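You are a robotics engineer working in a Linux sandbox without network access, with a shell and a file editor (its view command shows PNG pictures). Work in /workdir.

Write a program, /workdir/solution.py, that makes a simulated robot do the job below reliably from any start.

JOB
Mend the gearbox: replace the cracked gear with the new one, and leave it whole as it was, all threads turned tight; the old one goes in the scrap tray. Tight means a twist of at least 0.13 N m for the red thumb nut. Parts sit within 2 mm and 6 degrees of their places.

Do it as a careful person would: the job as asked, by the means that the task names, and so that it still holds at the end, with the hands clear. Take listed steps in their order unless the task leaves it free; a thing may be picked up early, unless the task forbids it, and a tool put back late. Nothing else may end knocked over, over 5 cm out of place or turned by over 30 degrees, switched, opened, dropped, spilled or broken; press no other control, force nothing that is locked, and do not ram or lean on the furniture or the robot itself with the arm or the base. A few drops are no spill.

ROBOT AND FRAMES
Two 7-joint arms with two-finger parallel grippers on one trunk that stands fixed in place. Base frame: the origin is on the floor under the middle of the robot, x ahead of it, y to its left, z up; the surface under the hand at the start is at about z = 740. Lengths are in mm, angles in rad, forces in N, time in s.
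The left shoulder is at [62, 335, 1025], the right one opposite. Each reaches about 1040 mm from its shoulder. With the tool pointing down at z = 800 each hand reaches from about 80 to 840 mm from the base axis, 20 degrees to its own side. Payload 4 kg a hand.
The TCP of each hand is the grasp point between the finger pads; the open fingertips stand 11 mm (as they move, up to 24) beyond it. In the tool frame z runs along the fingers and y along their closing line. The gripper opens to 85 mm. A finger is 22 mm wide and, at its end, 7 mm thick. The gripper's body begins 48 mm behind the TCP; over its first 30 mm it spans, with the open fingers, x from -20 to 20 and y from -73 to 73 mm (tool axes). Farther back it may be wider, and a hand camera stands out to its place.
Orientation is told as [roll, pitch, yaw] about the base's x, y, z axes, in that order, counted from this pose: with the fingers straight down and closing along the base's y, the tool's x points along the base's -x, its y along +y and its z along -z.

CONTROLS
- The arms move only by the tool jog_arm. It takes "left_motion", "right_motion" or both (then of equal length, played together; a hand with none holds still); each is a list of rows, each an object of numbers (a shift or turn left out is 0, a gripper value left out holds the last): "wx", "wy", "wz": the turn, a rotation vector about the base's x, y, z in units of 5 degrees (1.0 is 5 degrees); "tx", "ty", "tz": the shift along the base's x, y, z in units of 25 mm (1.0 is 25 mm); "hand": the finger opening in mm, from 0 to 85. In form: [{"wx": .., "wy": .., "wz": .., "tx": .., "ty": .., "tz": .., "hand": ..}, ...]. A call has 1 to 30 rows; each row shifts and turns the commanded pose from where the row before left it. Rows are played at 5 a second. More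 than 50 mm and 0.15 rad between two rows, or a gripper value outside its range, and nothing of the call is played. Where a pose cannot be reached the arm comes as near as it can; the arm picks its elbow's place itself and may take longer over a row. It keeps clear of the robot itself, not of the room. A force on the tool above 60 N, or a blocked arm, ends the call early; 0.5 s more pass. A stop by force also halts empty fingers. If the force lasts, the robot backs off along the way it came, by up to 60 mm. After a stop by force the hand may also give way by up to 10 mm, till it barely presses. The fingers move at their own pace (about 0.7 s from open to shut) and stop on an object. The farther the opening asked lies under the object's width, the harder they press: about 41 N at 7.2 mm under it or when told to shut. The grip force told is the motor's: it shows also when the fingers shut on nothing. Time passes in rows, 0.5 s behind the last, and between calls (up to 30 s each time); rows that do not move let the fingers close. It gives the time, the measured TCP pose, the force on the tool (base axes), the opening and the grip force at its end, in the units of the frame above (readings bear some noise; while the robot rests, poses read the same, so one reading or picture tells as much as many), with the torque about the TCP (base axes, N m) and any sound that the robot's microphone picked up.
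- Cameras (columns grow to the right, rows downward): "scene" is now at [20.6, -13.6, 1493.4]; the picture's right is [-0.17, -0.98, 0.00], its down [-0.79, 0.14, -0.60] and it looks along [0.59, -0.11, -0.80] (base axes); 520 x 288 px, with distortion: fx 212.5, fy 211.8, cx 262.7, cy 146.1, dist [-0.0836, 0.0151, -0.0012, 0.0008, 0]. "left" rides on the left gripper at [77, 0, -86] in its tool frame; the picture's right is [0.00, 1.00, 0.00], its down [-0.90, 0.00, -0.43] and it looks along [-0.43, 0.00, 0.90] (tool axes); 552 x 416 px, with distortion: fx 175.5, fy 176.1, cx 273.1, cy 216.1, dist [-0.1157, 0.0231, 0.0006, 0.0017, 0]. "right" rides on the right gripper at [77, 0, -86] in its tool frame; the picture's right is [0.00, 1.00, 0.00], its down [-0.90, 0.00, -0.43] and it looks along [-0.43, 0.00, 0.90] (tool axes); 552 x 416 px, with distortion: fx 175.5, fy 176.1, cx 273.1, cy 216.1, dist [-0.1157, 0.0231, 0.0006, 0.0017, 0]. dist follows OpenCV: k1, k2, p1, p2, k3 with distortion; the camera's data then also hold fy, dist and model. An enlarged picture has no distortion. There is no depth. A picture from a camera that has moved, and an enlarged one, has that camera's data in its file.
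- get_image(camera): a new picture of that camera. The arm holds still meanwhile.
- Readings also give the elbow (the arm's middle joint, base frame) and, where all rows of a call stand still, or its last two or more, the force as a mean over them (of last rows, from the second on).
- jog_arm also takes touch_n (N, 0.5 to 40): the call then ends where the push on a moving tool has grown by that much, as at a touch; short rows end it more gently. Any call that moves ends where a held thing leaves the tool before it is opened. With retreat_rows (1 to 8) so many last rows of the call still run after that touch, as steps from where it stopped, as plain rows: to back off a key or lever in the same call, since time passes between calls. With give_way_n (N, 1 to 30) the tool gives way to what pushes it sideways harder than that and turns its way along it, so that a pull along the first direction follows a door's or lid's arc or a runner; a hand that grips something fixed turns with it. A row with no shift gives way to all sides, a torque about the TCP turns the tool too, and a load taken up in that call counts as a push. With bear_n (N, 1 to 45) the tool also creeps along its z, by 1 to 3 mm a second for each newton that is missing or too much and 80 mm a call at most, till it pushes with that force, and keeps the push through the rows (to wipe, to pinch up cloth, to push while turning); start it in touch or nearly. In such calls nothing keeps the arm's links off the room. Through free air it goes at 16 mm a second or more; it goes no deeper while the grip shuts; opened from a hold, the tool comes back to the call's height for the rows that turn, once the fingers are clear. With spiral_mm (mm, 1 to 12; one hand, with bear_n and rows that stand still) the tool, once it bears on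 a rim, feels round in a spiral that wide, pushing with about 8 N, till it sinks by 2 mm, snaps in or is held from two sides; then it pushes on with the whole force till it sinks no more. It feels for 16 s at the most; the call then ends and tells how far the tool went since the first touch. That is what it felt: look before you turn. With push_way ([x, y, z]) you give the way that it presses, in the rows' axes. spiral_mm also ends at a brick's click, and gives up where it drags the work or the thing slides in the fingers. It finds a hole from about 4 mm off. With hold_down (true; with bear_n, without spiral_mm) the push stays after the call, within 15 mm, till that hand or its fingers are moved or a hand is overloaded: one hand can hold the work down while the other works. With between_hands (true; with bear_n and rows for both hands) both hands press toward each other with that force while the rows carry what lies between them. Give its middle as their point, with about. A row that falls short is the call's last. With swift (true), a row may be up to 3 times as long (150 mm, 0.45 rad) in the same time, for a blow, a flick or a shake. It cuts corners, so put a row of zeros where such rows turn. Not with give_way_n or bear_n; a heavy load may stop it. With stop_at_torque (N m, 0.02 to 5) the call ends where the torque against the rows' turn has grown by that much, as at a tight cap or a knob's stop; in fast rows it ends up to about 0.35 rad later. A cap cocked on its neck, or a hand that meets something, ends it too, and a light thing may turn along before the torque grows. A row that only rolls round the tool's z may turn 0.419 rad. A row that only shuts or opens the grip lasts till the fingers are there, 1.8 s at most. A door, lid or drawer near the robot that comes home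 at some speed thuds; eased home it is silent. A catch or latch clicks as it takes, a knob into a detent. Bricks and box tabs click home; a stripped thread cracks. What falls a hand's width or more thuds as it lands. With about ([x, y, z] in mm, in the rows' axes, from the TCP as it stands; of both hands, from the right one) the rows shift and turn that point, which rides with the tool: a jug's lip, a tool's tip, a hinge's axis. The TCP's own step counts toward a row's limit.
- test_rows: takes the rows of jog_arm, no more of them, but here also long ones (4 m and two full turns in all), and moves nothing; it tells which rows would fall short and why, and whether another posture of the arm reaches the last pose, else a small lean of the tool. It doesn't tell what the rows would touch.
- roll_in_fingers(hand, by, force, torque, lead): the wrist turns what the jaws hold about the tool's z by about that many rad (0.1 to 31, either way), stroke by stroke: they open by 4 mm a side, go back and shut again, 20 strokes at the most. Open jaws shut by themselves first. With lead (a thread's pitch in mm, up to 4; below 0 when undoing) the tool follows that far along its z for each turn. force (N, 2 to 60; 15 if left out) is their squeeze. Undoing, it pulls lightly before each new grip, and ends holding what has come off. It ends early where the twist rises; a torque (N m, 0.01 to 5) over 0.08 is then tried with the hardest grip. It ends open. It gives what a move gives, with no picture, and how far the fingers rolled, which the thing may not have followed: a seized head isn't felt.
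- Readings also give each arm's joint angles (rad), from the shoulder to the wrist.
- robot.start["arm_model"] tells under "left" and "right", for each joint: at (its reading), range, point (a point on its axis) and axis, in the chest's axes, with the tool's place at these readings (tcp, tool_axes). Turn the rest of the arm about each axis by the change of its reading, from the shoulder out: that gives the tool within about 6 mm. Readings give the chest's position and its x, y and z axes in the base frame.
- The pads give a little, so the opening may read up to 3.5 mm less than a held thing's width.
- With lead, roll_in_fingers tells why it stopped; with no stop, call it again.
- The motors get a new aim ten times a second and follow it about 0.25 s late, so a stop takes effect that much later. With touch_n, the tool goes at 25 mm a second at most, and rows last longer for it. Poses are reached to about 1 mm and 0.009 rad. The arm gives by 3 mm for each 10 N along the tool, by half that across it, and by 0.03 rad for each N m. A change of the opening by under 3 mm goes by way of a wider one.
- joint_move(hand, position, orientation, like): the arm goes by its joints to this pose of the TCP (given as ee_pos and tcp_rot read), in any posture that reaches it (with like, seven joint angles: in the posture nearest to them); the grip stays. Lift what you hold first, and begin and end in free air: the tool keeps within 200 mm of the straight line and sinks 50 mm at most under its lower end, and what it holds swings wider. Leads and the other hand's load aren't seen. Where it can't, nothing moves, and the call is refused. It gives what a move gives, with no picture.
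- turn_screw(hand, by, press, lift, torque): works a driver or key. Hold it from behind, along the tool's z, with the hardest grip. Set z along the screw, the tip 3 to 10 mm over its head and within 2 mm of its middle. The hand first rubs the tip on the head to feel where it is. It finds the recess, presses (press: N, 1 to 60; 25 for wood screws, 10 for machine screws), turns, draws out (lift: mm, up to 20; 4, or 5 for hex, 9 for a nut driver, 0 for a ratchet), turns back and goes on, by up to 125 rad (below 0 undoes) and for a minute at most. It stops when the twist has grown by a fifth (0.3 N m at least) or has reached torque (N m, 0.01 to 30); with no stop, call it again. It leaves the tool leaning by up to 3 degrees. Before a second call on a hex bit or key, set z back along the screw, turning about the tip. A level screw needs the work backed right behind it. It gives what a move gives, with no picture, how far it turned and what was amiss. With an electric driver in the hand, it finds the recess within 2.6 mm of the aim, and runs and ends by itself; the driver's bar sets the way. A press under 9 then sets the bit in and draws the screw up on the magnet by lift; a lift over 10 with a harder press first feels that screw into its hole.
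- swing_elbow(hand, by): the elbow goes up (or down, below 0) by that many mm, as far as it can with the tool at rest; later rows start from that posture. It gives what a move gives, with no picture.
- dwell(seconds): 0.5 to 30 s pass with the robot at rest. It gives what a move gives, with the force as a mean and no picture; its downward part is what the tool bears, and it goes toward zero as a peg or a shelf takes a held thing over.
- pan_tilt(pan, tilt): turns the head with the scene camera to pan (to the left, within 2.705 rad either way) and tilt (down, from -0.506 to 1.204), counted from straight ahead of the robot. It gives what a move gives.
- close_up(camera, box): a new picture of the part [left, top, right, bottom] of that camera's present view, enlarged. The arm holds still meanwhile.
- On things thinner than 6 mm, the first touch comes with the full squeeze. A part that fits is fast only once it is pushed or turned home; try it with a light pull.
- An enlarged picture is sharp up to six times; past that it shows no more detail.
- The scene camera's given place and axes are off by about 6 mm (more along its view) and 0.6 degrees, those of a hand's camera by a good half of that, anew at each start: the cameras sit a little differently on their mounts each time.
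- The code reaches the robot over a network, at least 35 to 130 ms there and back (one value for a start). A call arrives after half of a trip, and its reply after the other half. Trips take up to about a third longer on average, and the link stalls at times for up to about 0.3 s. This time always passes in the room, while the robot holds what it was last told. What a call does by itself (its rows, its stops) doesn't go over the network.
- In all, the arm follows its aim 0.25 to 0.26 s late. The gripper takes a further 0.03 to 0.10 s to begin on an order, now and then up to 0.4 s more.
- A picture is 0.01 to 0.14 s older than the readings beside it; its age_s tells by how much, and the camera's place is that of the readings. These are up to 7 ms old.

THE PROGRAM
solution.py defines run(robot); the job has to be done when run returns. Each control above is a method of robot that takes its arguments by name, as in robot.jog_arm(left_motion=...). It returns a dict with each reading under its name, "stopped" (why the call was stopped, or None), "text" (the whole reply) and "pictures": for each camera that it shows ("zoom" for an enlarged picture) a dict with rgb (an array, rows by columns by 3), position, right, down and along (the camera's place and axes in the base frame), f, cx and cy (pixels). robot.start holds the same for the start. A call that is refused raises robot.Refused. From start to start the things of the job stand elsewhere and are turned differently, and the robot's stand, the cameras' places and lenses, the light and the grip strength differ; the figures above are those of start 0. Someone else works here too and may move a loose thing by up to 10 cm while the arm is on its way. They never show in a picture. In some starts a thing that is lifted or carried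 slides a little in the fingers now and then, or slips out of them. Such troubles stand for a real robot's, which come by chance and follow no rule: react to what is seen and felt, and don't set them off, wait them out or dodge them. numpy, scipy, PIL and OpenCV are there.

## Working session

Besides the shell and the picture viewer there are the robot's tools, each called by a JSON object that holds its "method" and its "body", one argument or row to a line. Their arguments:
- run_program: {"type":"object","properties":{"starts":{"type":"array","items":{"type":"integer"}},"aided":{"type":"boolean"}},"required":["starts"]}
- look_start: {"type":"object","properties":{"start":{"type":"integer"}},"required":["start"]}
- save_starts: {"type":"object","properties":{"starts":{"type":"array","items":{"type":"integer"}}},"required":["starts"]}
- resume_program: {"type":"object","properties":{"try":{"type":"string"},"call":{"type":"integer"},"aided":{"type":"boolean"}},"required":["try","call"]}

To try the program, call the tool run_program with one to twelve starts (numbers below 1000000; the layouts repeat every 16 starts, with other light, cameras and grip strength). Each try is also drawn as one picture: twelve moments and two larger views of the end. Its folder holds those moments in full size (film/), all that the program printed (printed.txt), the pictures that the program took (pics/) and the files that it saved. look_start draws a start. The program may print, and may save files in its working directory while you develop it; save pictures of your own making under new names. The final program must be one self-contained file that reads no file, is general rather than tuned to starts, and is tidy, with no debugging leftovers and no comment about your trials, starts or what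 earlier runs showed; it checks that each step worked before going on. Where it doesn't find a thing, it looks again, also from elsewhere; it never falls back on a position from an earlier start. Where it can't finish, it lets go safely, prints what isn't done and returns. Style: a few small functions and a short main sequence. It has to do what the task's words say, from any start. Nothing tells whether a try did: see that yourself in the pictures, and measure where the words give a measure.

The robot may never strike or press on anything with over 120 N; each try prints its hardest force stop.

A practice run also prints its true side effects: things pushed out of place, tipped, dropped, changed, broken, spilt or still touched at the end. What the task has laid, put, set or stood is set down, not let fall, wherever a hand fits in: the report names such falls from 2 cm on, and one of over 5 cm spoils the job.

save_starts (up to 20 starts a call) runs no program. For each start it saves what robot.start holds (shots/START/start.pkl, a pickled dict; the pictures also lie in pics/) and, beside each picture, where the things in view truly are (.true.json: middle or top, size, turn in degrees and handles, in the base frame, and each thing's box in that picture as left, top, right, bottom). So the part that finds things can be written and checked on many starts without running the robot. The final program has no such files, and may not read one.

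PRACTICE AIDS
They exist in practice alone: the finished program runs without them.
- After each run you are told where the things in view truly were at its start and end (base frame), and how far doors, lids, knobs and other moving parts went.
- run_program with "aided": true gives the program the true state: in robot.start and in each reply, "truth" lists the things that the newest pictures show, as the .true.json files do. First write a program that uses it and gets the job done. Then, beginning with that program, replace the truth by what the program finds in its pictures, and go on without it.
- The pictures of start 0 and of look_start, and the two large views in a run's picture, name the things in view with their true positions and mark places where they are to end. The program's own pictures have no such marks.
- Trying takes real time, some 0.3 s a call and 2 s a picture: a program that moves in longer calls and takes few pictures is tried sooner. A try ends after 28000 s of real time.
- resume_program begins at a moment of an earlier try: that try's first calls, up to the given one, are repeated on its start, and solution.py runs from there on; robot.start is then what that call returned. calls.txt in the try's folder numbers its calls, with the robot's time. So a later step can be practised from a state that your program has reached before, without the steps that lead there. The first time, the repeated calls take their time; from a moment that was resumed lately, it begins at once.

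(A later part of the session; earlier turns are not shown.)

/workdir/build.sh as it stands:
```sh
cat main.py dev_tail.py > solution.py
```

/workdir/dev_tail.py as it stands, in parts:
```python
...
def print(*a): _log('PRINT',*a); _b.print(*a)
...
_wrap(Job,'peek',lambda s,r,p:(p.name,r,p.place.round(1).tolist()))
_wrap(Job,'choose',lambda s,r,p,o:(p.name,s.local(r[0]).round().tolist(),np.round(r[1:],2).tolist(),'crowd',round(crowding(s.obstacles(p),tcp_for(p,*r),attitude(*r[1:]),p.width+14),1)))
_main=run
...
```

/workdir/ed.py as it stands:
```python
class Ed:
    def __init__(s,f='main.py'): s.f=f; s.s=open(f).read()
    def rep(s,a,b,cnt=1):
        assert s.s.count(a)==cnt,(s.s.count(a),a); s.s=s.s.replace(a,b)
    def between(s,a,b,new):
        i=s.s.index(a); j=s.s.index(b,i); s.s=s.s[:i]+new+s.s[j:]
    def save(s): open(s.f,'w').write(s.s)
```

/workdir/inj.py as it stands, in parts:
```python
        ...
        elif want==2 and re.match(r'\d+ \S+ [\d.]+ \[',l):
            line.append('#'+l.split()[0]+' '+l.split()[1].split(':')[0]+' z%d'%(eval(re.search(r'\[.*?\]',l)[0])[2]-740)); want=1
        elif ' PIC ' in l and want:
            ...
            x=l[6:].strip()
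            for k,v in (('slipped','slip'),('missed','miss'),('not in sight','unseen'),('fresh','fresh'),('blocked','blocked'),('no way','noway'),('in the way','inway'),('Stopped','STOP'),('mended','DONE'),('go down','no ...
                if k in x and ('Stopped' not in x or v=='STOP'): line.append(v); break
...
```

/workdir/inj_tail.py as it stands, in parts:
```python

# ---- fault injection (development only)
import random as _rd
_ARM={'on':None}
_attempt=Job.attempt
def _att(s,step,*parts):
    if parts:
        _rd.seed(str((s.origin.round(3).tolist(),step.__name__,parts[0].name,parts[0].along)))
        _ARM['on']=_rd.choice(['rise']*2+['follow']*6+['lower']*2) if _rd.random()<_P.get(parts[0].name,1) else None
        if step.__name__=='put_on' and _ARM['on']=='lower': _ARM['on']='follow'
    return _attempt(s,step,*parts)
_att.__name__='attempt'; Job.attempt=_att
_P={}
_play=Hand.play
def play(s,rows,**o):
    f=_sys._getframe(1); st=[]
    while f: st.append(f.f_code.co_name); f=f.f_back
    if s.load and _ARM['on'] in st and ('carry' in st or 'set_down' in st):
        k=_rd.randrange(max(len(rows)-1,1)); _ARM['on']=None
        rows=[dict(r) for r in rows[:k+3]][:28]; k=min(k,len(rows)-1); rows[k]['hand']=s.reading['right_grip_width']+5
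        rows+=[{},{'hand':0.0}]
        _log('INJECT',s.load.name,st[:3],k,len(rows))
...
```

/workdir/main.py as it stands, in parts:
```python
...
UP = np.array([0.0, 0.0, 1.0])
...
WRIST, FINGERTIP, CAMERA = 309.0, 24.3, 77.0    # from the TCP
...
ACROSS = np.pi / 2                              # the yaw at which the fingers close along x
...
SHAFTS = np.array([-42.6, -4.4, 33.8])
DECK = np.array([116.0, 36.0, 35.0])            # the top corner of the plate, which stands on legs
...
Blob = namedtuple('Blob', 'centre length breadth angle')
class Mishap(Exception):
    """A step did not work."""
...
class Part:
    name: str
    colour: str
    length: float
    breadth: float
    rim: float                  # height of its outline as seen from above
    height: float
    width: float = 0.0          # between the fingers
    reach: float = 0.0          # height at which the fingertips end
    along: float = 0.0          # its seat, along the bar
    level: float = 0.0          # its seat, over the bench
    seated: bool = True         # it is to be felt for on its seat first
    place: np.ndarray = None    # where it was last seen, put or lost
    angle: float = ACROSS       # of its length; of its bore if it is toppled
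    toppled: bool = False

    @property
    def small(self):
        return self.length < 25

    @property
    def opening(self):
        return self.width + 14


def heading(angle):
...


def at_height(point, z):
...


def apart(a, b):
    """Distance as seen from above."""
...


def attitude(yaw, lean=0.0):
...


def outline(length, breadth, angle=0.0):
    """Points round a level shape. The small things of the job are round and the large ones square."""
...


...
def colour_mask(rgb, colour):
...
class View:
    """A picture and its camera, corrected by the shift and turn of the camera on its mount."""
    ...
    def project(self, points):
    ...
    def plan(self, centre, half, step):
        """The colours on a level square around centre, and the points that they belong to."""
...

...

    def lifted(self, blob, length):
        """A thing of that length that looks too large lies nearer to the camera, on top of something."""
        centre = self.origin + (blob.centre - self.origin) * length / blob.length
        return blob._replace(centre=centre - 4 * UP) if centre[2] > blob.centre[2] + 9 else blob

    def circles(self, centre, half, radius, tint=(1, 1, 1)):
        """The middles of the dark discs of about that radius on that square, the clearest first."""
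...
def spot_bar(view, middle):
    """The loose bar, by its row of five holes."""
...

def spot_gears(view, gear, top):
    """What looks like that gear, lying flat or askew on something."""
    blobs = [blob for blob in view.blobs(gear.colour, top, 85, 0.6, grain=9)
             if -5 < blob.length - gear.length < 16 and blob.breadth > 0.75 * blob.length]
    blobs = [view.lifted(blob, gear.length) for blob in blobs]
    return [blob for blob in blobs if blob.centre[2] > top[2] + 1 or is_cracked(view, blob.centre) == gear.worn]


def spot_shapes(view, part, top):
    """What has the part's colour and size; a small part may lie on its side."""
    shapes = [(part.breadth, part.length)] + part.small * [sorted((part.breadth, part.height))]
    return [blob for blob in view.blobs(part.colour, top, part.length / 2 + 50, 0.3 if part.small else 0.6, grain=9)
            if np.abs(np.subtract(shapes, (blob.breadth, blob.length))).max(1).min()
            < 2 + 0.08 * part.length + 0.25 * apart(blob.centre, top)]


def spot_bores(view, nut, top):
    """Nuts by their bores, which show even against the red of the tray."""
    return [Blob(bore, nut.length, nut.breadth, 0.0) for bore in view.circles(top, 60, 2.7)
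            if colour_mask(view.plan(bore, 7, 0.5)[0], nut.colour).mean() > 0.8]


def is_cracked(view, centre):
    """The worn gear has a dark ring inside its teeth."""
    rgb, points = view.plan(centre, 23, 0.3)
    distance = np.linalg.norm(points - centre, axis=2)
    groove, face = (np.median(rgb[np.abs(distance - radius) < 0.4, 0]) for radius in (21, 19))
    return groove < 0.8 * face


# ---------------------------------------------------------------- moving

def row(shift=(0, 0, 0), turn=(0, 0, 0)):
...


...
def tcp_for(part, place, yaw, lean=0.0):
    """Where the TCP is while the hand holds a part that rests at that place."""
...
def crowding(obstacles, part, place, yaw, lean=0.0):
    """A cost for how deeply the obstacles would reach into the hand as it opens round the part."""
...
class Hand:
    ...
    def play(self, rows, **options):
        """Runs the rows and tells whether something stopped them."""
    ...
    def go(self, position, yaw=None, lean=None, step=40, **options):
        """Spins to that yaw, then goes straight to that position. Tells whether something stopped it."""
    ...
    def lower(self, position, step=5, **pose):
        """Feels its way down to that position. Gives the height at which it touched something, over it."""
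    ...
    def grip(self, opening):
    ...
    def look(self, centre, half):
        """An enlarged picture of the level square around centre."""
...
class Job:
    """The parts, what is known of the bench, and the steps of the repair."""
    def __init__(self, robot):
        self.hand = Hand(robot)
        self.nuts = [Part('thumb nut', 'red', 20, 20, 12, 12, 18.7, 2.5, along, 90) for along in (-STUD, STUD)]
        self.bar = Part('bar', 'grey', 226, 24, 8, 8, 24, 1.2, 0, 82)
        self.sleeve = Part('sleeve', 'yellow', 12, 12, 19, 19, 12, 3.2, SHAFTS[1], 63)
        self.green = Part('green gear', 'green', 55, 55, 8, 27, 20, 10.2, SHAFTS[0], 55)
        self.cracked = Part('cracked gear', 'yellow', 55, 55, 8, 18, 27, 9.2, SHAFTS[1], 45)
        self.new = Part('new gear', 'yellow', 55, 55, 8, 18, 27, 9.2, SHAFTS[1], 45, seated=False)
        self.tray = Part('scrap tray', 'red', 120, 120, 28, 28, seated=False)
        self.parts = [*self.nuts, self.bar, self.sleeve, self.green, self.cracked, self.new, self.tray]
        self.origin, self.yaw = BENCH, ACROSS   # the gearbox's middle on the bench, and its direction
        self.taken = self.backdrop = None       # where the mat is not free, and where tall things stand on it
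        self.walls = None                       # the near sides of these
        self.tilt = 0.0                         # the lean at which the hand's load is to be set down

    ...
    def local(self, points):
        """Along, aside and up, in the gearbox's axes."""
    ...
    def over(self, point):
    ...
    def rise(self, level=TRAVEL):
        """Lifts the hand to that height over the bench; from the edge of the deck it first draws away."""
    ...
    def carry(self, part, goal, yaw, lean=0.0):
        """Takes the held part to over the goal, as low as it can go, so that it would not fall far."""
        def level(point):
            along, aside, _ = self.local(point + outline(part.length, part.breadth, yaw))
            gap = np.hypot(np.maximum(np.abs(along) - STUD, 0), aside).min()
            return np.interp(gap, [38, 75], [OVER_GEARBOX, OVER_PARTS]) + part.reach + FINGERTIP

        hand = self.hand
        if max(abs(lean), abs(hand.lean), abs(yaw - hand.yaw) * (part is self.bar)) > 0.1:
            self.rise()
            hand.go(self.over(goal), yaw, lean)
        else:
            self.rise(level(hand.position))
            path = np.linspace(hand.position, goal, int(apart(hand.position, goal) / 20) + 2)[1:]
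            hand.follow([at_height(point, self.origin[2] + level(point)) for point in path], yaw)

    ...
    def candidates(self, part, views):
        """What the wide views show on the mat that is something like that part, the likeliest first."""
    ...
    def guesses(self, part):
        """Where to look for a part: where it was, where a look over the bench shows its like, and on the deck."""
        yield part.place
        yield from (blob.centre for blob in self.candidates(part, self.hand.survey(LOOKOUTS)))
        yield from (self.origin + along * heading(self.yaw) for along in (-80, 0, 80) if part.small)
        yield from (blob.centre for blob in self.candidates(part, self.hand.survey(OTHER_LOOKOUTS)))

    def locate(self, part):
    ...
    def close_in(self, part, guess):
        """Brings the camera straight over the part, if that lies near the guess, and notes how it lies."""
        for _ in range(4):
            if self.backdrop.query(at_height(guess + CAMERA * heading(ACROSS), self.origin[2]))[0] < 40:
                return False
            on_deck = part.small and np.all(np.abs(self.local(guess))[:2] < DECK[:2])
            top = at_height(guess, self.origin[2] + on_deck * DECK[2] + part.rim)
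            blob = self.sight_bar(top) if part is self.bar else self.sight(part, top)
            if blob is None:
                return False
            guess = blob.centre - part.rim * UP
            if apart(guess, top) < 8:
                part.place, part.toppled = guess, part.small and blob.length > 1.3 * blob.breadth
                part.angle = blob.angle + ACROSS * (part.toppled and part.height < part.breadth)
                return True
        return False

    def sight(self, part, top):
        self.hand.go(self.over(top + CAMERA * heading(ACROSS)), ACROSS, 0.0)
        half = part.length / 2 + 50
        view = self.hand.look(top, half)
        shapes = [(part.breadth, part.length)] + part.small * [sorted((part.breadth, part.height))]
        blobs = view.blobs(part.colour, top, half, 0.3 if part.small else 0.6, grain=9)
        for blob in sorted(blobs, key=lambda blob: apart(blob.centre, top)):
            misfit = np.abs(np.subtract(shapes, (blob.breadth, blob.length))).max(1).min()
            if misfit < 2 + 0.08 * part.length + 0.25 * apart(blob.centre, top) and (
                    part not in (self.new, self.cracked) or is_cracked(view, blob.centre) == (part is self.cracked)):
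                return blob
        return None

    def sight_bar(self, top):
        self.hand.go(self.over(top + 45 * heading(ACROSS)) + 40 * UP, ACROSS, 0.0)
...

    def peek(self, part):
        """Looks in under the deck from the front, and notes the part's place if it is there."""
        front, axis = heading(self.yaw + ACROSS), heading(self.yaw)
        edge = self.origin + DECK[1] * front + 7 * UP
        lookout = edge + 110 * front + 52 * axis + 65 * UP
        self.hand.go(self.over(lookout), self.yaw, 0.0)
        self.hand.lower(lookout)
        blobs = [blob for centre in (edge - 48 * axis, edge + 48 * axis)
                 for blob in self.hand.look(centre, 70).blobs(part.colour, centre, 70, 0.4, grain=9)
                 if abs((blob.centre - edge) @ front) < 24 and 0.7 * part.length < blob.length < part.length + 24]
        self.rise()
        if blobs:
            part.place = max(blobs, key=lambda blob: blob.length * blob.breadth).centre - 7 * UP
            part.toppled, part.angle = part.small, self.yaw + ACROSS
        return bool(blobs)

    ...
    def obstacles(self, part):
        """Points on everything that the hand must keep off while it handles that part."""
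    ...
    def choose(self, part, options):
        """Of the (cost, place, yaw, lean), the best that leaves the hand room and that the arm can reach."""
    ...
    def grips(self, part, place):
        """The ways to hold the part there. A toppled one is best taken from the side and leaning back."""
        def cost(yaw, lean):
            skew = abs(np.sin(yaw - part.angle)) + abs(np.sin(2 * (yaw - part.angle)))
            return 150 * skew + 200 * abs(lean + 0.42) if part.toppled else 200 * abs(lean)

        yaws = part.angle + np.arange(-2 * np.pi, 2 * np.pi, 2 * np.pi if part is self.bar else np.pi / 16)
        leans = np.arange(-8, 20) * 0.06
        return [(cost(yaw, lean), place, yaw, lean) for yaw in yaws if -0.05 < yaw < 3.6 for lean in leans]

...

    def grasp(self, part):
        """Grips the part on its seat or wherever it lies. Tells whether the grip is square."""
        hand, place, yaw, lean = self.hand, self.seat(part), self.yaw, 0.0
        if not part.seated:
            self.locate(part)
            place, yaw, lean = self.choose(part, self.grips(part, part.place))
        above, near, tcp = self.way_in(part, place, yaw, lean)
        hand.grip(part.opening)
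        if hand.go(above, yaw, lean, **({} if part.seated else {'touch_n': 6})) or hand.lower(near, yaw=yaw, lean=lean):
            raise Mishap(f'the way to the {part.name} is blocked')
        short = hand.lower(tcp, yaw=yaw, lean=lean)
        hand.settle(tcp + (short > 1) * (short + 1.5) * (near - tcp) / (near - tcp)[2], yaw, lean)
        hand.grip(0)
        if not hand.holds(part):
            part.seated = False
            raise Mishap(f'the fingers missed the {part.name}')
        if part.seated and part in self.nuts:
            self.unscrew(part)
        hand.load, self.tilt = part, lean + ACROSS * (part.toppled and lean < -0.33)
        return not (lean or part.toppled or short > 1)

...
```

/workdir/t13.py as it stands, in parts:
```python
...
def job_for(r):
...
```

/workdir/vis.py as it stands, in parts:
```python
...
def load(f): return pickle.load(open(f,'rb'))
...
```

```bash
cd /workdir && python3 - <<'E'
from ed import Ed
e=Ed()
e.between("def spot_gears(","def is_cracked(",'''def spot_gears(view, gear, top):
    """What looks like that gear, lying flat or askew on top of something."""
    blobs = [view.lifted(blob, gear.length) for blob in view.blobs(gear.colour, top, 90, 0.6, grain=9)
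             if -5 < blob.length - gear.length < 16 and blob.breadth > 0.75 * blob.length]
    return [blob for blob in blobs if blob.centre[2] > top[2] + 1 or is_worn(view, blob.centre) == gear.worn]


def spot_shapes(view, part, top):
    """What has the part's colour and size; a small part may lie on its side."""
    def misfit(blob):
        return np.abs(np.subtract(shapes, (blob.breadth, blob.length))).max(1).min()

    shapes = [(part.breadth, part.length)] + part.small * [sorted((part.breadth, part.height))]
    blobs = view.blobs(part.colour, top, part.length / 2 + 60, 0.3 if part.small else 0.6, grain=9)
    return [blob for blob in blobs if misfit(blob) < 2 + 0.08 * part.length + 0.25 * apart(blob.centre, top)]


def spot_bores(view, nut, top):
    """Nuts by their bores, which show even against the red of the tray."""
    return [Blob(bore, nut.length, nut.breadth, 0.0) for bore in view.circles(top, 70, 2.7)
            if colour_mask(view.plan(bore, 7, 0.5)[0], nut.colour).mean() > 0.8]


''')
e.rep("def is_cracked(view, centre):","def is_worn(view, centre):")
e.rep('''"""The worn gear has a dark ring inside its teeth."""''','''"""The cracked gear has a dark ring inside its teeth."""''')
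e.rep("np.median(rgb[np.abs(distance - radius) < 0.4, 0])","np.median(rgb.max(2)[np.abs(distance - radius) < 0.4])")
e.rep("""    seated: bool = True         # it is to be felt for on its seat first
""","""    worn: bool = False
    seated: bool = True         # it is to be felt for on its seat first
""")
e.rep("9.2, SHAFTS[1], 45)\n","9.2, SHAFTS[1], 45, worn=True)\n")
e.between("    def sight(self, part, top):","    def peek(",'''    def sight(self, part, top):
        """What is like the part and nearest to that point in a close view, but is not known as another part."""
        if part is self.bar:
            self.hand.go(self.over(top + 45 * heading(ACROSS)) + 40 * UP, ACROSS, 0.0)
            return spot_bar(self.hand.look(top, 160), top)
        self.hand.go(self.over(top + CAMERA * heading(ACROSS)), ACROSS, 0.0)
        view = self.hand.look(top, part.length / 2 + 60)
        blobs = (spot_gears if part in (self.green, self.cracked, self.new) else spot_shapes)(view, part, top)
        blobs += spot_bores(view, part, top) if part in self.nuts else []
        twins = [other for other in self.parts if other is not part and other.colour == part.colour]
        blobs = [blob for blob in blobs if all(apart(blob.centre, twin.place) > 6 for twin in twins)]
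        return min(blobs, key=lambda blob: apart(blob.centre, top), default=None)

''')
e.rep("blob = self.sight_bar(top) if part is self.bar else self.sight(part, top)","blob = self.sight(part, top)")
e.rep('''        """Where to look for a part: where it was, where a look over the bench shows its like, and on the deck."""
''','''        """Where to look for a part: where it was, where wide views show its like, on the deck and in the tray."""
''')
e.rep("""for along in (-80, 0, 80) if part.small)
""","""for along in (-80, 0, 80))
        yield self.tray.place
""")
e.rep("2 * np.pi if part is self.bar else np.pi / 16)","np.pi if part is self.bar else np.pi / 16)")
e.rep("""    def grasp(self, part):""",'''    def rake(self, bar):
        """Where the deck leaves a finger no room behind the bar, draws the bar out with the shut fingers on top."""
        along, aside, height = self.local(bar.place + outline(bar.length, bar.breadth, bar.angle))
        if height[0] < 1 and np.any((np.abs(along) < DECK[0]) & (np.abs(aside) < DECK[1] + 24)):
            hand, away = self.hand, np.sign(aside.mean()) * heading(self.yaw + ACROSS)
            spot = bar.place + max(DECK[1] + 18 - abs(aside.mean()), 0) * away
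            hand.grip(0)
            hand.go(self.over(spot), self.yaw - ACROSS, 0.0)
            hand.lower(spot + FINGERTIP * UP)
            hand.play([row(4 * away)] * 10, bear_n=8)
            self.rise()
            raise Mishap('the bar lay too near the deck')

    def grasp(self, part):''')
e.rep("""            self.locate(part)
            place, yaw, lean = self.choose(""","""            self.locate(part)
            if part is self.bar:
                self.rake(part)
            place, yaw, lean = self.choose(""")
e.rep("        return not (lean or part.toppled or short > 1)","        return not (lean or part.toppled or short > 1 or place[2] > self.origin[2] + 1)")
e.rep("int(apart(hand.position, goal) / 20) + 2","int(apart(hand.position, goal) / 30) + 2")
e.save()
e=Ed('dev_tail.py')
e.rep("round(crowding(s.obstacles(p),tcp_for(p,*r),attitude(*r[1:]),p.width+14),1)","round(crowding(s.obstacles(p),p,*r)/60,1)")
e.save()
E
cat > t17.py <<'E'
import glob,os,collections
from main import *
from vis import load
from t13 import R
np.set_printoptions(precision=1,suppress=True,linewidth=220)
j=Job(R)
P={'thumb':j.nuts[0],'green':j.green,'new':j.new,'cracked':j.cracked,'bar':j.bar}
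res=collections.defaultdict(list)
for f in sorted(glob.glob('runs/016*/*sight*-look.pkl')+glob.glob('runs/02[12]*/*sight*-look.pkl')):
    d=load(f); v=View(d['pic'],d['mount']); nm=[k for k in P if '_'+k+'-' in f]
    if not nm or int(os.path.basename(f)[:3])>66: continue
    p=P[nm[0]]; pos=np.array(d['r']['right_ee_pos'])
    top=at_height(pos-(45 if p is j.bar else CAMERA)*heading(ACROSS),d['origin'][2]+p.rim)
    if p is j.bar:
        b=spot_bar(v,top); res['bar'].append((f[5:21],None if b is None else (round(b.length,1),round(b.centre[2]-top[2]),round(b.angle,2))))
    elif p in j.nuts:
        a=[b for b in spot_shapes(v,p,top) if apart(b.centre,top)<8]; c=[b for b in spot_bores(v,p,top) if apart(b.centre,top)<8]
        if a or c: res['nut'].append(round(float(apart(a[0].centre,c[0].centre)),1) if a and c else 'shape' if a else 'bore')
        if 'start14' in f and spot_bores(v,p,top): print(f[5:21],[j2.round() for j2 in [b.centre-d['origin'] for b in spot_bores(v,p,top)]])
    else:
        bl=[b for b in spot_gears(v,p,top) if apart(b.centre,top)<12]
        res[p.name].append(round(bl[0].centre[2]-top[2]) if bl else None)
for k,l in res.items():
    if k=='bar': print([ (a,tuple(map(float,b)) if b else b) for a,b in l if not b or b[1] or abs(b[2]-1.57)>.3][:14],len(l))
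    else: print(k,collections.Counter(l))
E
python3 t17.py
```

```text
022_start14/015_ [array([-48., -47.,  12.]), array([-38., -50.,  12.]), array([-154.,  -78.,   12.])]
022_start14/021_ [array([ -62., -132.,   12.])]
022_start14/024_ [array([ -62., -132.,   12.]), array([ -55., -157.,   12.])]
022_start14/035_ [array([-38., -49.,  12.]), array([-53., -46.,  12.]), array([-49., -46.,  12.])]
022_start14/041_ [array([ -62., -132.,   12.])]
022_start14/044_ [array([ -62., -132.,   12.])]
022_start14/045_ [array([  1., 115.,  12.])]
022_start14/056_ [array([-47., -47.,  12.]), array([-38., -50.,  12.]), array([-59., -45.,  12.]), array([-63., -44.,  12.])]
022_start14/062_ [array([ -62., -132.,   12.])]
022_start14/063_ [array([-56., -48.,  12.])]
022_start14/065_ [array([ -62., -132.,   12.]), array([ -55., -158.,   12.]), array([ -48., -113.,   12.]), array([-48., -47.,  12.])]
022_start14/066_ [array([  0., 114.,  12.])]
cracked gear Counter({None: 50, 0: 41})
new gear Counter({0: 21, None: 13, 33: 2, 47: 1, 34: 1, 32: 1})
green gear Counter({0: 19, None: 9, 11: 3, 13: 3, 12: 1, 9: 1})
[('022_start4/020__', None), ('022_start4/030__', None), ('022_start4/040__', None), ('022_start4/050__', None)] 39
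nut Counter({0.1: 32, 0.2: 5, 0.0: 4})
```

```bash
cd /workdir && python3 - <<'E'
from ed import Ed
e=Ed()
e.between("def spot_bores(","def is_worn(",'''def spot_bores(view, nut, top):
    """Nuts by their bores, which show even against the red of the tray."""
    return [Blob(bore, nut.length, nut.breadth, 0.0) for bore in view.circles(top, 70, 2.7)
            if colour_mask(view.plan(bore, 7, 0.5)[0], nut.colour).mean() > 0.8 and view.shade(bore, 1.5, 5) < 0.7]


''')
e.between("def is_worn(","# ---------------------------------------------------------------- moving","")
e.rep("""    return [blob for blob in blobs if blob.centre[2] > top[2] + 1 or is_worn(view, blob.centre) == gear.worn]
""","""    return [blob for blob in blobs
            if blob.centre[2] > top[2] + 1 or (view.shade(blob.centre, 21, 19) < 0.8) == gear.worn]
""")
e.rep('''    """What looks like that gear, lying flat or askew on top of something."""''','''    """What looks like that gear, flat or askew on top of something. A worn one has a dark ring inside its teeth."""''')
e.rep("""    def lifted(self, blob, length):""",'''    def shade(self, centre, *radii):
        """How bright the first of two circles round centre is against the second."""
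        rgb, points = self.plan(centre, max(radii) + 1, 0.3)
        distance = np.linalg.norm(points - centre, axis=2)
        first, second = (np.median(rgb.max(2)[np.abs(distance - radius) < 0.4]) for radius in radii)
        return first / max(second, 1)

    def lifted(self, blob, length):''')
e.save()
E
sed -i "s|res\[p.name\].append(round(bl\[0\].centre\[2\]-top\[2\]) if bl else None)|res[p.name].append((round(bl[0].centre[2]-top[2]) and f[5:16]) if bl else None)|" t17.py; python3 t17.py
cat > t18.py <<'E'
from t13 import *
j=job_for('runs/022_start4'); fs=sorted(glob.glob('runs/022_start4/02[1-3]*'))
vs=[View(load(f)['pic'],j.hand.mount) for f in fs]
for v in vs: print([(j.local(b.centre)[:2].round().tolist(),round(b.length),round(b.breadth)) for b in v.blobs('grey',j.origin+8*UP,500,1.2) if b.length>100 and apart(b.centre,j.origin)<250])
print([j.local(b.centre).round() for b in j.candidates(j.bar,vs)])
E
python3 t18.py
```

```text
022_start14/015_ [array([-48., -47.,  12.]), array([-38., -50.,  12.])]
022_start14/021_ [array([ -62., -132.,   12.])]
022_start14/024_ [array([ -62., -132.,   12.])]
022_start14/035_ [array([-38., -49.,  12.]), array([-53., -46.,  12.]), array([-49., -46.,  12.])]
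022_start14/041_ [array([ -62., -132.,   12.])]
022_start14/044_ [array([ -62., -132.,   12.])]
022_start14/045_ [array([  1., 115.,  12.])]
022_start14/056_ [array([-47., -47.,  12.]), array([-38., -50.,  12.]), array([-59., -45.,  12.]), array([-63., -44.,  12.])]
022_start14/062_ [array([ -62., -132.,   12.])]
022_start14/063_ [array([-56., -48.,  12.])]
022_start14/065_ [array([ -62., -132.,   12.]), array([ -48., -113.,   12.]), array([-48., -47.,  12.])]
022_start14/066_ [array([  0., 114.,  12.])]
cracked gear Counter({None: 50, 0: 41})
new gear Counter({0: 21, None: 13, '022_start0/': 5})
green gear Counter({0: 19, None: 9, '022_start8/': 8})
[('022_start4/020__', None), ('022_start4/030__', None), ('022_start4/040__', None), ('022_start4/050__', None)] 39
nut Counter({0.1: 32, 0.2: 5, 0.0: 4})
[([-2.0, -3.0], 273, 102), ([24.0, 117.0], 235, 57), ([-5.0, 1.0], 1001, 1001)]
[([-136.0, 95.0], 113, 12), ([-5.0, 2.0], 1001, 1001)]
[([-13.0, -4.0], 1001, 1001)]
[]
```

```bash
cd /workdir && python3 - <<'E'
from ed import Ed
e=Ed()
e.between("    def shade(","    def lifted(","")
e.between("    def plan(self","    def blobs(",'''    def colours(self, points):
        pixels = self.project(points).astype(np.float32)
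        return cv2.remap(self.picture['rgb'].astype(np.float32), pixels, None, cv2.INTER_CUBIC)

    def around(self, centre, radius):
        """The colours on a level circle."""
        return self.colours(centre + radius * outline(2, 2)[None])

    def plan(self, centre, half, step):
        """The colours on a level square around centre, and the points that they belong to."""
        ticks = np.arange(-half, half, step)
        points = np.dstack(np.meshgrid(ticks, ticks, 0.0, indexing='ij')) + centre
        return self.colours(points), points

''')
e.between("def spot_gears(","def spot_shapes(",'''def spot_gears(view, gear, top):
    """What looks like that gear, flat or askew on top of something. A worn one has a dark ring inside its teeth."""
    def worn(centre):
        groove, face = (np.median(view.around(centre, radius).max(2)) for radius in (21, 19))
        return groove < 0.8 * face

    blobs = [view.lifted(blob, gear.length) for blob in view.blobs(gear.colour, top, 90, 0.6, grain=9)
             if -5 < blob.length - gear.length < 16 and blob.breadth > 0.75 * blob.length]
    return [blob for blob in blobs if blob.centre[2] > top[2] + 1 or worn(blob.centre) == gear.worn]


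''')
e.between("def spot_bores(","# ---------------------------------------------------------------- moving",'''def spot_bores(view, nut, top):
    """Nuts by their bores, which show even against the red of the tray."""
    def in_nut(centre):
        bore, face = view.around(centre, 1), view.around(centre, 6)
        return colour_mask(face, nut.colour).all() and bore.max(2).mean() < 0.7 * face.max(2).min()

    return [Blob(centre, nut.length, nut.breadth, 0.0) for centre in view.circles(top, 70, 2.7) if in_nut(centre)]


''')
e.save()
E
python3 t17.py; cat main.py dev_tail.py inj_tail.py > solution.py; python3 -c "import solution"; rm -f log.txt
```

```text
022_start14/015_ [array([-38., -50.,  12.])]
022_start14/021_ [array([ -62., -132.,   12.])]
022_start14/024_ [array([ -62., -132.,   12.])]
022_start14/035_ [array([-38., -49.,  12.])]
022_start14/041_ [array([ -62., -132.,   12.])]
022_start14/044_ [array([ -62., -132.,   12.])]
022_start14/056_ [array([-38., -50.,  12.])]
022_start14/062_ [array([ -62., -132.,   12.])]
022_start14/065_ [array([ -62., -132.,   12.])]
cracked gear Counter({None: 50, 0: 41})
new gear Counter({0: 21, None: 13, '022_start0/': 5})
green gear Counter({0: 19, None: 9, '022_start8/': 8})
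[('022_start4/020__', None), ('022_start4/030__', None), ('022_start4/040__', None), ('022_start4/050__', None)] 39
nut Counter({0.1: 32, 0.2: 5, 0.0: 4})
```

```bash
cd /workdir && cat > t19.py <<'E'
import glob,os
from main import *
from vis import load
from t13 import R
j=Job(R); p=j.nuts[0]; T=[];F=[]
for f in sorted(glob.glob('runs/016*/*thumb*sight*-look.pkl')+glob.glob('runs/02[12]*/*thumb*sight*-look.pkl')+glob.glob('runs/02*/*scrap*sight*-look.pkl')):
    if int(os.path.basename(f)[:3])>45: continue
    d=load(f); v=View(d['pic'],d['mount']); top=at_height(np.array(d['r']['right_ee_pos'])-CAMERA*heading(ACROSS),d['origin'][2]+12)
    sh=spot_shapes(v,p,top)
    for c in v.circles(top,70,2.7):
        b,fa=v.around(c,1),v.around(c,6)
        if colour_mask(fa,'red').all():
            m=fa.max(2); x=(round(float(b.max(2).mean()/m.min()),2),round(float(m.min()/m.max()),2))
            true=any(apart(c,s.centre)<5 for s in sh) or ('start14' in f and apart(c-d['origin'],np.array([-62,-132]))<3)
            (T if true else F).append(x)
print('true',len(T),sorted(T)[-8:],sorted(T,key=lambda x:x[1])[:8]); print('false',len(F),sorted(F)[:25])
E
python3 t19.py
```

```text
true 48 [(0.28, 0.93), (0.29, 0.65), (0.29, 0.93), (0.31, 0.62), (0.31, 0.65), (0.31, 0.93), (0.32, 0.94), (0.33, 0.4)] [(0.33, 0.4), (0.2, 0.42), (0.18, 0.53), (0.31, 0.62), (0.31, 0.65), (0.29, 0.65), (0.25, 0.68), (0.2, 0.72)]
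false 188 [(0.6, 0.08), (0.65, 0.1), (0.82, 0.22), (0.95, 0.19), (0.98, 0.29), (0.98, 0.41), (0.99, 0.36), (1.0, 0.17), (1.01, 0.45), (1.01, 0.52), (1.02, 0.32), (1.02, 0.53), (1.02, 0.56), (1.02, 0.57), (1.03, 0.17), (1.03, 0.32), (1.03, 0.34), (1.03, 0.35), (1.03, 0.36), (1.03, 0.39), (1.03, 0.49), (1.04, 0.29), (1.04, 0.34), (1.04, 0.42), (1.04, 0.44)]
```

```bash
cd /workdir && sed -i 's/bore.max(2).mean() < 0.7 \* face/bore.max(2).mean() < 0.5 * face/' main.py && sed -i "s/('not in the tray','nottray')/('not in the tray','nottray'),('too near','RAKE')/; s/line=\[cur.upper(),'@'.*\]; want=2/line=[cur.split()[0].upper(),'@'+('rise' if 'rise' in l else 'fol' if 'follow' in l else 'low')]; want=2/; s/l.split()\[1\].split(':')\[0\]/l.split()[1].split(':')[0][5:]/" inj.py && cat main.py dev_tail.py inj_tail.py > solution.py; python3 -c "import solution"; rm -f log.txt
```

```text
(no output)
```

{"method": "run_program", "body": {
  "starts": [0,1,4,7,11,14],
  "aided": true
}}

```text
start 0: the program ran to its end; ended at 656 s after 374 calls; force stops 0; side effects: none; picture: runs/023_start0/film.png
truly, at the start (base frame, mm): white gear middle [584.0, -26.0, 799.0], turned -90.0 degrees; new gear middle [476.0, -207.0, 749.0], turned 113.0 degrees; green gear middle [584.0, -103.0, 808.0], turned -90.0 degrees; bridge bar middle [584.0, -60.0, 826.0], turned -90.0 degrees; red thumb nut middle [584.0, 42.0, 836.0], turned -90.0 degrees; red thumb nut middle [584.0, -162.0, 836.0], turned -90.0 degrees; cracked gear middle [584.0, -64.0, 794.0], turned -90.0 degrees; scrap tray top [609.0, -295.0, 744.0], turned -94.0 degrees; scrap tray middle [609.0, -295.0, 754.0], turned -94.0 degrees; motor pinion middle [584.0, 12.0, 781.0], turned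 to 0.0 degrees (shut 0.0, open 360.0)
truly, at the end (base frame, mm): white gear middle [584.0, -26.0, 799.0], turned -90.0 degrees; new gear middle [492.0, -141.0, 749.0], turned 116.0 degrees; green gear middle [584.0, -103.0, 808.0], turned -90.0 degrees; bridge bar middle [584.0, -60.0, 826.0], turned -90.0 degrees; red thumb nut middle [430.0, 330.0, 748.0], turned 128.0 degrees; red thumb nut middle [444.0, -135.0, 746.0], turned -88.0 degrees; cracked gear middle [584.0, -64.0, 794.0], turned -90.0 degrees; scrap tray top [609.0, -295.0, 744.0], turned -94.0 degrees; motor pinion middle [584.0, 12.0, 781.0], turned to 0.0 degrees (shut 0.0, open 360.0); black lead middle [442.0, 412.0, 743.0]; blue lead middle [442.0, 572.0, 743.0]; black plug middle [550.0, 457.0, 745.0], turned -90.0 degrees; black plug middle [550.0, 367.0, 745.0], turned -90.0 degrees; blue plug middle [550.0, 527.0, 745.0], turned -90.0 degrees; scrap tray middle [609.0, -295.0, 754.0], turned -94.0 degrees
truly, parts that move: motor pinion turns from 0 (shut) to 360 (open) degrees: 0 at the start, 0 to 0 on the way, 0 at the end

start 1: the program ran to its end; ended at 1825 s after 918 calls; force stops 0; side effects: none; picture: runs/023_start1/film.png
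truly, at the start (base frame, mm): white gear middle [484.0, -76.0, 799.0], turned -90.0 degrees; new gear middle [351.0, -194.0, 749.0], turned 71.0 degrees; green gear middle [484.0, -152.0, 808.0], turned -90.0 degrees; bridge bar middle [484.0, -110.0, 826.0], turned -90.0 degrees; red thumb nut middle [484.0, -8.0, 836.0], turned -90.0 degrees; red thumb nut middle [484.0, -212.0, 836.0], turned -90.0 degrees; cracked gear middle [484.0, -114.0, 794.0], turned -90.0 degrees; scrap tray top [433.0, -376.0, 744.0], turned -65.0 degrees; motor pinion middle [484.0, -38.0, 781.0], turned to 0.0 degrees (shut 0.0, open 360.0); scrap tray middle [433.0, -376.0, 754.0], turned -65.0 degrees; black plug middle [450.0, 317.0, 745.0], turned -90.0 degrees; gearbox leaflet middle [724.0, -53.0, 873.0], turned -70.0 degrees; black lead middle [341.0, 362.0, 743.0]
truly, at the end (base frame, mm): white gear middle [484.0, -76.0, 799.0], turned -50.0 degrees; new gear middle [484.0, -114.0, 794.0], turned 83.0 degrees; green gear middle [484.0, -152.0, 808.0], turned -57.0 degrees; bridge bar middle [484.0, -110.0, 826.0], turned -90.0 degrees; red thumb nut middle [484.0, -8.0, 836.0], turned -7.0 degrees; red thumb nut middle [484.0, -212.0, 836.0], turned -44.0 degrees; cracked gear middle [434.0, -392.0, 753.0], turned -38.0 degrees; scrap tray top [433.0, -376.0, 744.0], turned -65.0 degrees; motor pinion middle [484.0, -38.0, 781.0], turned to -81.5 degrees (shut 0.0, open 360.0); gearbox leaflet middle [724.0, -53.0, 873.0], turned -70.0 degrees; black plug middle [450.0, 407.0, 745.0], turned -90.0 degrees; black lead middle [341.0, 362.0, 743.0]; blue plug middle [450.0, 477.0, 745.0], turned -90.0 degrees; blue lead middle [342.0, 522.0, 743.0]; black plug middle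 [450.0, 317.0, 745.0], turned -90.0 degrees; motor stand middle [599.0, 397.0, 806.0], turned -90.0 degrees
truly, parts that move: motor pinion turns from 0 (shut) to 360 (open) degrees: 0 at the start, -81.5 to 36 on the way, -81.5 at the end

start 4: the program ran to its end; ended at 567 s after 406 calls; force stops 0; side effects: none; picture: runs/023_start4/film.png
truly, at the start (base frame, mm): white gear middle [484.0, -76.0, 799.0], turned -90.0 degrees; new gear middle [285.0, -353.0, 749.0], turned -80.0 degrees; green gear middle [484.0, -153.0, 808.0], turned -90.0 degrees; bridge bar middle [484.0, -110.0, 826.0], turned -90.0 degrees; red thumb nut middle [484.0, -8.0, 836.0], turned -90.0 degrees; red thumb nut middle [484.0, -212.0, 836.0], turned -90.0 degrees; cracked gear middle [484.0, -114.0, 794.0], turned -90.0 degrees; scrap tray top [359.0, -188.0, 744.0], turned -53.0 degrees; motor pinion middle [484.0, -38.0, 781.0], turned to 0.0 degrees (shut 0.0, open 360.0); scrap tray middle [359.0, -188.0, 754.0], turned -53.0 degrees; gearbox leaflet middle [665.0, -182.0, 873.0], turned -88.0 degrees
truly, at the end (base frame, mm): white gear middle [484.0, -76.0, 799.0], turned -90.0 degrees; new gear middle [285.0, -353.0, 749.0], turned -80.0 degrees; green gear middle [484.0, -153.0, 808.0], turned -90.0 degrees; bridge bar middle [484.0, -110.0, 826.0], turned -90.0 degrees; red thumb nut middle [484.0, -8.0, 836.0], turned -90.0 degrees; red thumb nut middle [336.0, -150.0, 753.0], turned -10.0 degrees; cracked gear middle [484.0, -114.0, 794.0], turned -90.0 degrees; scrap tray top [359.0, -188.0, 744.0], turned -52.0 degrees; motor pinion middle [484.0, -38.0, 781.0], turned to 0.0 degrees (shut 0.0, open 360.0); scrap tray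 middle [359.0, -188.0, 754.0], turned -52.0 degrees; gearbox leaflet middle [665.0, -182.0, 873.0], turned -88.0 degrees; black plug middle [450.0, 407.0, 745.0], turned -90.0 degrees; black lead middle [342.0, 362.0, 743.0]; blue plug middle [450.0, 477.0, 745.0], turned -90.0 degrees; blue lead middle [342.0, 522.0, 743.0]; black plug middle [450.0, 317.0, 745.0], turned -90.0 degrees
truly, parts that move: motor pinion turns from 0 (shut) to 360 (open) degrees: 0 at the start, 0 to 0 on the way, 0 at the end

start 7: the program ran to its end; ended at 707 s after 407 calls; force stops 0; side effects: none; picture: runs/023_start7/film.png
truly, at the start (base frame, mm): white gear middle [484.0, -26.0, 799.0], turned -90.0 degrees; new gear middle [442.0, -345.0, 749.0], turned -67.0 degrees; green gear middle [484.0, -102.0, 808.0], turned -90.0 degrees; bridge bar middle [484.0, -60.0, 826.0], turned -90.0 degrees; red thumb nut middle [484.0, 42.0, 836.0], turned -90.0 degrees; red thumb nut middle [484.0, -162.0, 836.0], turned -90.0 degrees; cracked gear middle [484.0, -64.0, 794.0], turned -90.0 degrees; scrap tray top [379.0, -123.0, 744.0], turned -160.0 degrees; motor pinion middle [484.0, 12.0, 781.0], turned to 0.0 degrees (shut 0.0, open 360.0); gearbox leaflet middle [702.0, 42.0, 873.0], turned -91.0 degrees; scrap tray middle [379.0, -123.0, 754.0], turned -160.0 degrees; black plug middle [450.0, 367.0, 745.0], turned -90.0 degrees
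truly, at the end (base frame, mm): white gear middle [484.0, -26.0, 799.0], turned -90.0 degrees; new gear middle [442.0, -345.0, 749.0], turned -67.0 degrees; green gear middle [484.0, -103.0, 808.0], turned -88.0 degrees; bridge bar middle [323.0, -12.0, 744.0], turned -134.0 degrees; red thumb nut middle [344.0, 46.0, 746.0], turned -84.0 degrees; red thumb nut middle [340.0, -23.0, 749.0], turned 61.0 degrees; cracked gear middle [484.0, -64.0, 794.0], turned -92.0 degrees; scrap tray top [379.0, -123.0, 744.0], turned -160.0 degrees; motor pinion middle [484.0, 12.0, 781.0], turned to 0.0 degrees (shut 0.0, open 360.0); scrap tray middle [379.0, -123.0, 754.0], turned -160.0 degrees; gearbox leaflet middle [702.0, 42.0, 873.0], turned -91.0 degrees; black lead middle [341.0, 412.0, 743.0]; black plug middle [450.0, 457.0, 745.0], turned -90.0 degrees; black plug middle [450.0, 367.0, 745.0], turned -90.0 degrees; blue plug middle [450.0, 527.0, 745.0], turned -90.0 degrees; motor stand middle [599.0, 447.0, 806.0], turned -90.0 degrees
truly, parts that move: motor pinion turns from 0 (shut) to 360 (open) degrees: 0 at the start, 0 to 0 on the way, 0 at the end

start 11: the program ran to its end; ended at 1680 s after 986 calls; force stops 0; side effects: none; picture: runs/023_start11/film.png
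truly, at the start (base frame, mm): white gear middle [434.0, -26.0, 799.0], turned -90.0 degrees; new gear middle [273.0, -76.0, 749.0], turned -135.0 degrees; green gear middle [434.0, -103.0, 808.0], turned -90.0 degrees; bridge bar middle [434.0, -60.0, 826.0], turned -90.0 degrees; red thumb nut middle [434.0, 42.0, 836.0], turned -90.0 degrees; red thumb nut middle [434.0, -162.0, 836.0], turned -90.0 degrees; cracked gear middle [434.0, -64.0, 794.0], turned -90.0 degrees; scrap tray top [383.0, -305.0, 744.0], turned 44.0 degrees; gearbox leaflet middle [634.0, 22.0, 873.0], turned -91.0 degrees; scrap tray middle [383.0, -305.0, 754.0], turned 44.0 degrees; motor pinion middle [434.0, 12.0, 781.0], turned to 0.0 degrees (shut 0.0, open 360.0); black plug middle [400.0, 367.0, 745.0], turned -90.0 degrees; motor stand middle [549.0, 447.0, 806.0], turned -90.0 degrees
truly, at the end (base frame, mm): 
truly, parts that move: motor pinion turns from 0 (shut) to 360 (open) degrees: 0 at the start, -84.6 to 0 on the way, -84.6 at the end

start 14: the program ran to its end; ended at 1932 s after 1008 calls; force stops 0; side effects: none; picture: runs/023_start14/film.png
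truly, at the start (base frame, mm): white gear middle [434.0, -26.0, 799.0], turned -90.0 degrees; new gear middle [313.0, -371.0, 749.0], turned -142.0 degrees; green gear middle [434.0, -102.0, 808.0], turned -90.0 degrees; bridge bar middle [434.0, -60.0, 826.0], turned -90.0 degrees; red thumb nut middle [434.0, 42.0, 836.0], turned -90.0 degrees; red thumb nut middle [434.0, -162.0, 836.0], turned -90.0 degrees; cracked gear middle [434.0, -64.0, 794.0], turned -90.0 degrees; scrap tray top [336.0, -154.0, 744.0], turned -99.0 degrees; motor pinion middle [434.0, 12.0, 781.0], turned to 0.0 degrees (shut 0.0, open 360.0); scrap tray middle [336.0, -154.0, 754.0], turned -99.0 degrees; gearbox leaflet middle [710.0, -76.0, 873.0], turned -76.0 degrees; black plug middle [400.0, 367.0, 745.0], turned -90.0 degrees
truly, at the end (base frame, mm): white gear middle [434.0, -26.0, 799.0], turned -90.0 degrees; new gear middle [434.0, -64.0, 794.0], turned -143.0 degrees; green gear middle [434.0, -103.0, 808.0], turned -92.0 degrees; bridge bar middle [434.0, -60.0, 826.0], turned -90.0 degrees; red thumb nut middle [434.0, 42.0, 836.0], turned 90.0 degrees; red thumb nut middle [434.0, -162.0, 836.0], turned -16.0 degrees; cracked gear middle [337.0, -172.0, 753.0], turned -89.0 degrees; scrap tray top [335.0, -154.0, 744.0], turned -99.0 degrees; motor pinion middle [434.0, 12.0, 781.0], turned to 0.0 degrees (shut 0.0, open 360.0); scrap tray middle [335.0, -154.0, 754.0], turned -99.0 degrees; gearbox leaflet middle [710.0, -76.0, 873.0], turned -76.0 degrees; black plug middle [400.0, 457.0, 745.0], turned -90.0 degrees; black plug middle [400.0, 367.0, 745.0], turned -90.0 degrees; motor stand middle [549.0, 447.0, 806.0], turned -90.0 degrees; black lead middle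 [291.0, 412.0, 743.0]; blue plug middle [400.0, 527.0, 745.0], turned -90.0 degrees
truly, parts that move: motor pinion turns from 0 (shut) to 360 (open) degrees: 0 at the start, 0 to 0 on the way, 0 at the end
```

```bash
cd /workdir; W=260 python3 inj.py 023 | sed 's/c(\([^)]*\) y1.5[0-9] l0.0)/c(\1)/g; s/slip miss //' | grep -v "^   [A-Z]* @[a-z]* #[0-9]* [a-z_]* z[0-9]* \(slip \)\?\(TRUE[^ ]* seen \)\?\(c([^)]*) \?\)*\(seen\)\?$"
```

```text
== 023_start0
   THUMB @fol #179 take_off z69 TRUE[[390,154,8],[-75,140,6]]p016 peek- unseen miss peek- unseen miss peek- unseen miss peek- unseen miss STOP
== 023_start1
   BAR @fol #209 take_off z85 TRUE[[44,68,6]]p015 seen RAKE seen c(43,99,0 y1.31 l0.0) c(75,90,0)
   SLEEVE @low #266 take_off z38
   GREEN @fol #282 take_off z77 TRUE[[190,127,18]]p019 seen c(190,126,0) c(225,150,0) fresh
   CRACKED @fol #332 free_hand>park>set_down>carry>follow z110 slip TRUE[[-2,156,16]]p022 miss seen c(-4,155,0 y1.93 l0.18) fresh c(150,190,0 y1.5 l0.18) seen c(151,189,0) c(-267,50,4 y1.77 l1.02 CR6.2)
   NEW @fol #422 put_on z149 TRUE[[-50,84,14]]p036 seen c(-49,84,0) fresh c(-105,90,0) seen c(-106,92,0 y1.67 l0.0)
   GREEN @fol #493 put_on z115 TRUE[[167,127,18]]p040 seen c(167,125,0 y1.48 l0.0) fresh c(-105,90,0 y1.48 l0.0) seen c(-107,91,0)
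   SLEEVE @fol #568 put_on z142 TRUE[[22,67,9]]p044 seen c(22,67,0 y0.0 l0.24) fresh c(45,140,0 y1.5 l0.24) seen c(45,140,0 y1.5 l0.0)
   BAR @fol #635 put_on z139 TRUE[[42,51,4]]p048 seen RAKE seen RAKE seen c(38,121,0 y1.25 l0.0)
   THUMB @fol #727 put_on z141 TRUE[[106,140,6],[-107,116,9]]p062 seenT c(-108,115,0 y2.53 l-0.42) fresh c(-15,140,0 y1.8 l1.15) seen c(-18,139,0) seen c(105,140,0)
   THUMB @fol #842 put_on z68 TRUE[[88,86,6],[-102,0,96]]p070 seen c(88,86,0) DONE
== 023_start11
   GREEN @low #331 take_off z47 TRUE[[211,99,13]]p021 fresh
   CRACKED @rise #344 free_hand>park>set_down>carry>rise>go z148 slip TRUE[[-5,0,54]]p022 fresh c(210,190,0) seen c(211,190,0) c(-246,51,4 y1.75 l0.9 CR6.6) inway c(210,190,0 y1.76 l0.0) seen c(209,192,0 y1.67 l0.0) c(-246,50,4 y1.67 l0.96 C
   GREEN @fol #484 put_on z149 TRUE[[78,127,23]]p033 seen c(74,128,0 y1.57 l0.12) fresh c(210,100,0 y1.5 l0.12) seen c(220,99,0)
   SLEEVE @fol #558 put_on z142 TRUE[[75,56,6]]p041 seenT c(75,56,0 y0.23 l-0.42) fresh c(0,140,0 y1.8 l1.15) seen c(80,70,0 y0.2 l0.3 CR0.7) fresh c(0,140,0 y1.5 l0.3) seen c(1,140,0)
   THUMB @rise #713 put_on z71 TRUE[[149,135,6],[46,119,6]]p054 seen c(45,119,0) nocatch c(-15,140,0 y2.95 l0.0) seen c(-15,141,0) nocatch c(-15,140,0 y2.95 l0.0) seen c(-14,141,0) nocatch c(-15,140,0 y2.95 l0.0) seen c(
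== 023_start14
   THUMB @low #94 take_off z53 TRUE[[102,0,96],[15,140,6]]p015 seen c(15,140,0)x2 c(210,100,0 y2.95 l0.0)
   GREEN @rise #298 take_off z148 slip c(150,130,0) TRUE[[151,129,13]]p020 fresh
   CRACKED @fol #327 free_hand>park>set_down>carry>follow z76 slip TRUE[[108,93,9]]p021 miss seen c(108,93,0) c(-95,98,4 y1.57 l1.02 CR6.2) seen
   BAR @fol #551 put_on z140 TRUE[[24,60,22]]p043 seen c(18,60,5 y1.47 l0.06 CR25.8) miss seen c(18,60,5 y1.46 l0.06 CR25.0) miss seen c(19,60,5 y1.46 l0.06 CR25.5) miss seen c(19,60,5 y1.46 l0.06 CR24.8) miss seen RAKE seen c(24,88,5 y1.43 l0.0) fresh 
   THUMB @fol #691 put_on z68 TRUE[[210,100,6],[-6,196,6]]p053 seen c(-6,196,0) seen c(210,100,0)
   THUMB @rise #779 put_on z68 TRUE[[215,73,6],[-102,0,96]]p056 seen c(215,73,0) nocatch c(210,100,0 y2.95 l0.0) seen c(210,99,0) nocatch c(210,100,0 y2.95 l0.0) seen c(210,100,0) nocatch c(210,100,0 y2.95 l0.0) seen c(2
== 023_start4
   THUMB @fol #91 take_off z118 TRUE[[102,0,96],[-40,148,13]]p015 peek- unseen miss peek- unseen miss peek- unseen miss peek- unseen miss STOP
== 023_start7
   BAR @fol #226 take_off z120 TRUE[[47,161,4]]p019 peek- unseen miss peek- unseen miss peek- unseen miss peek- unseen miss STOP
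```

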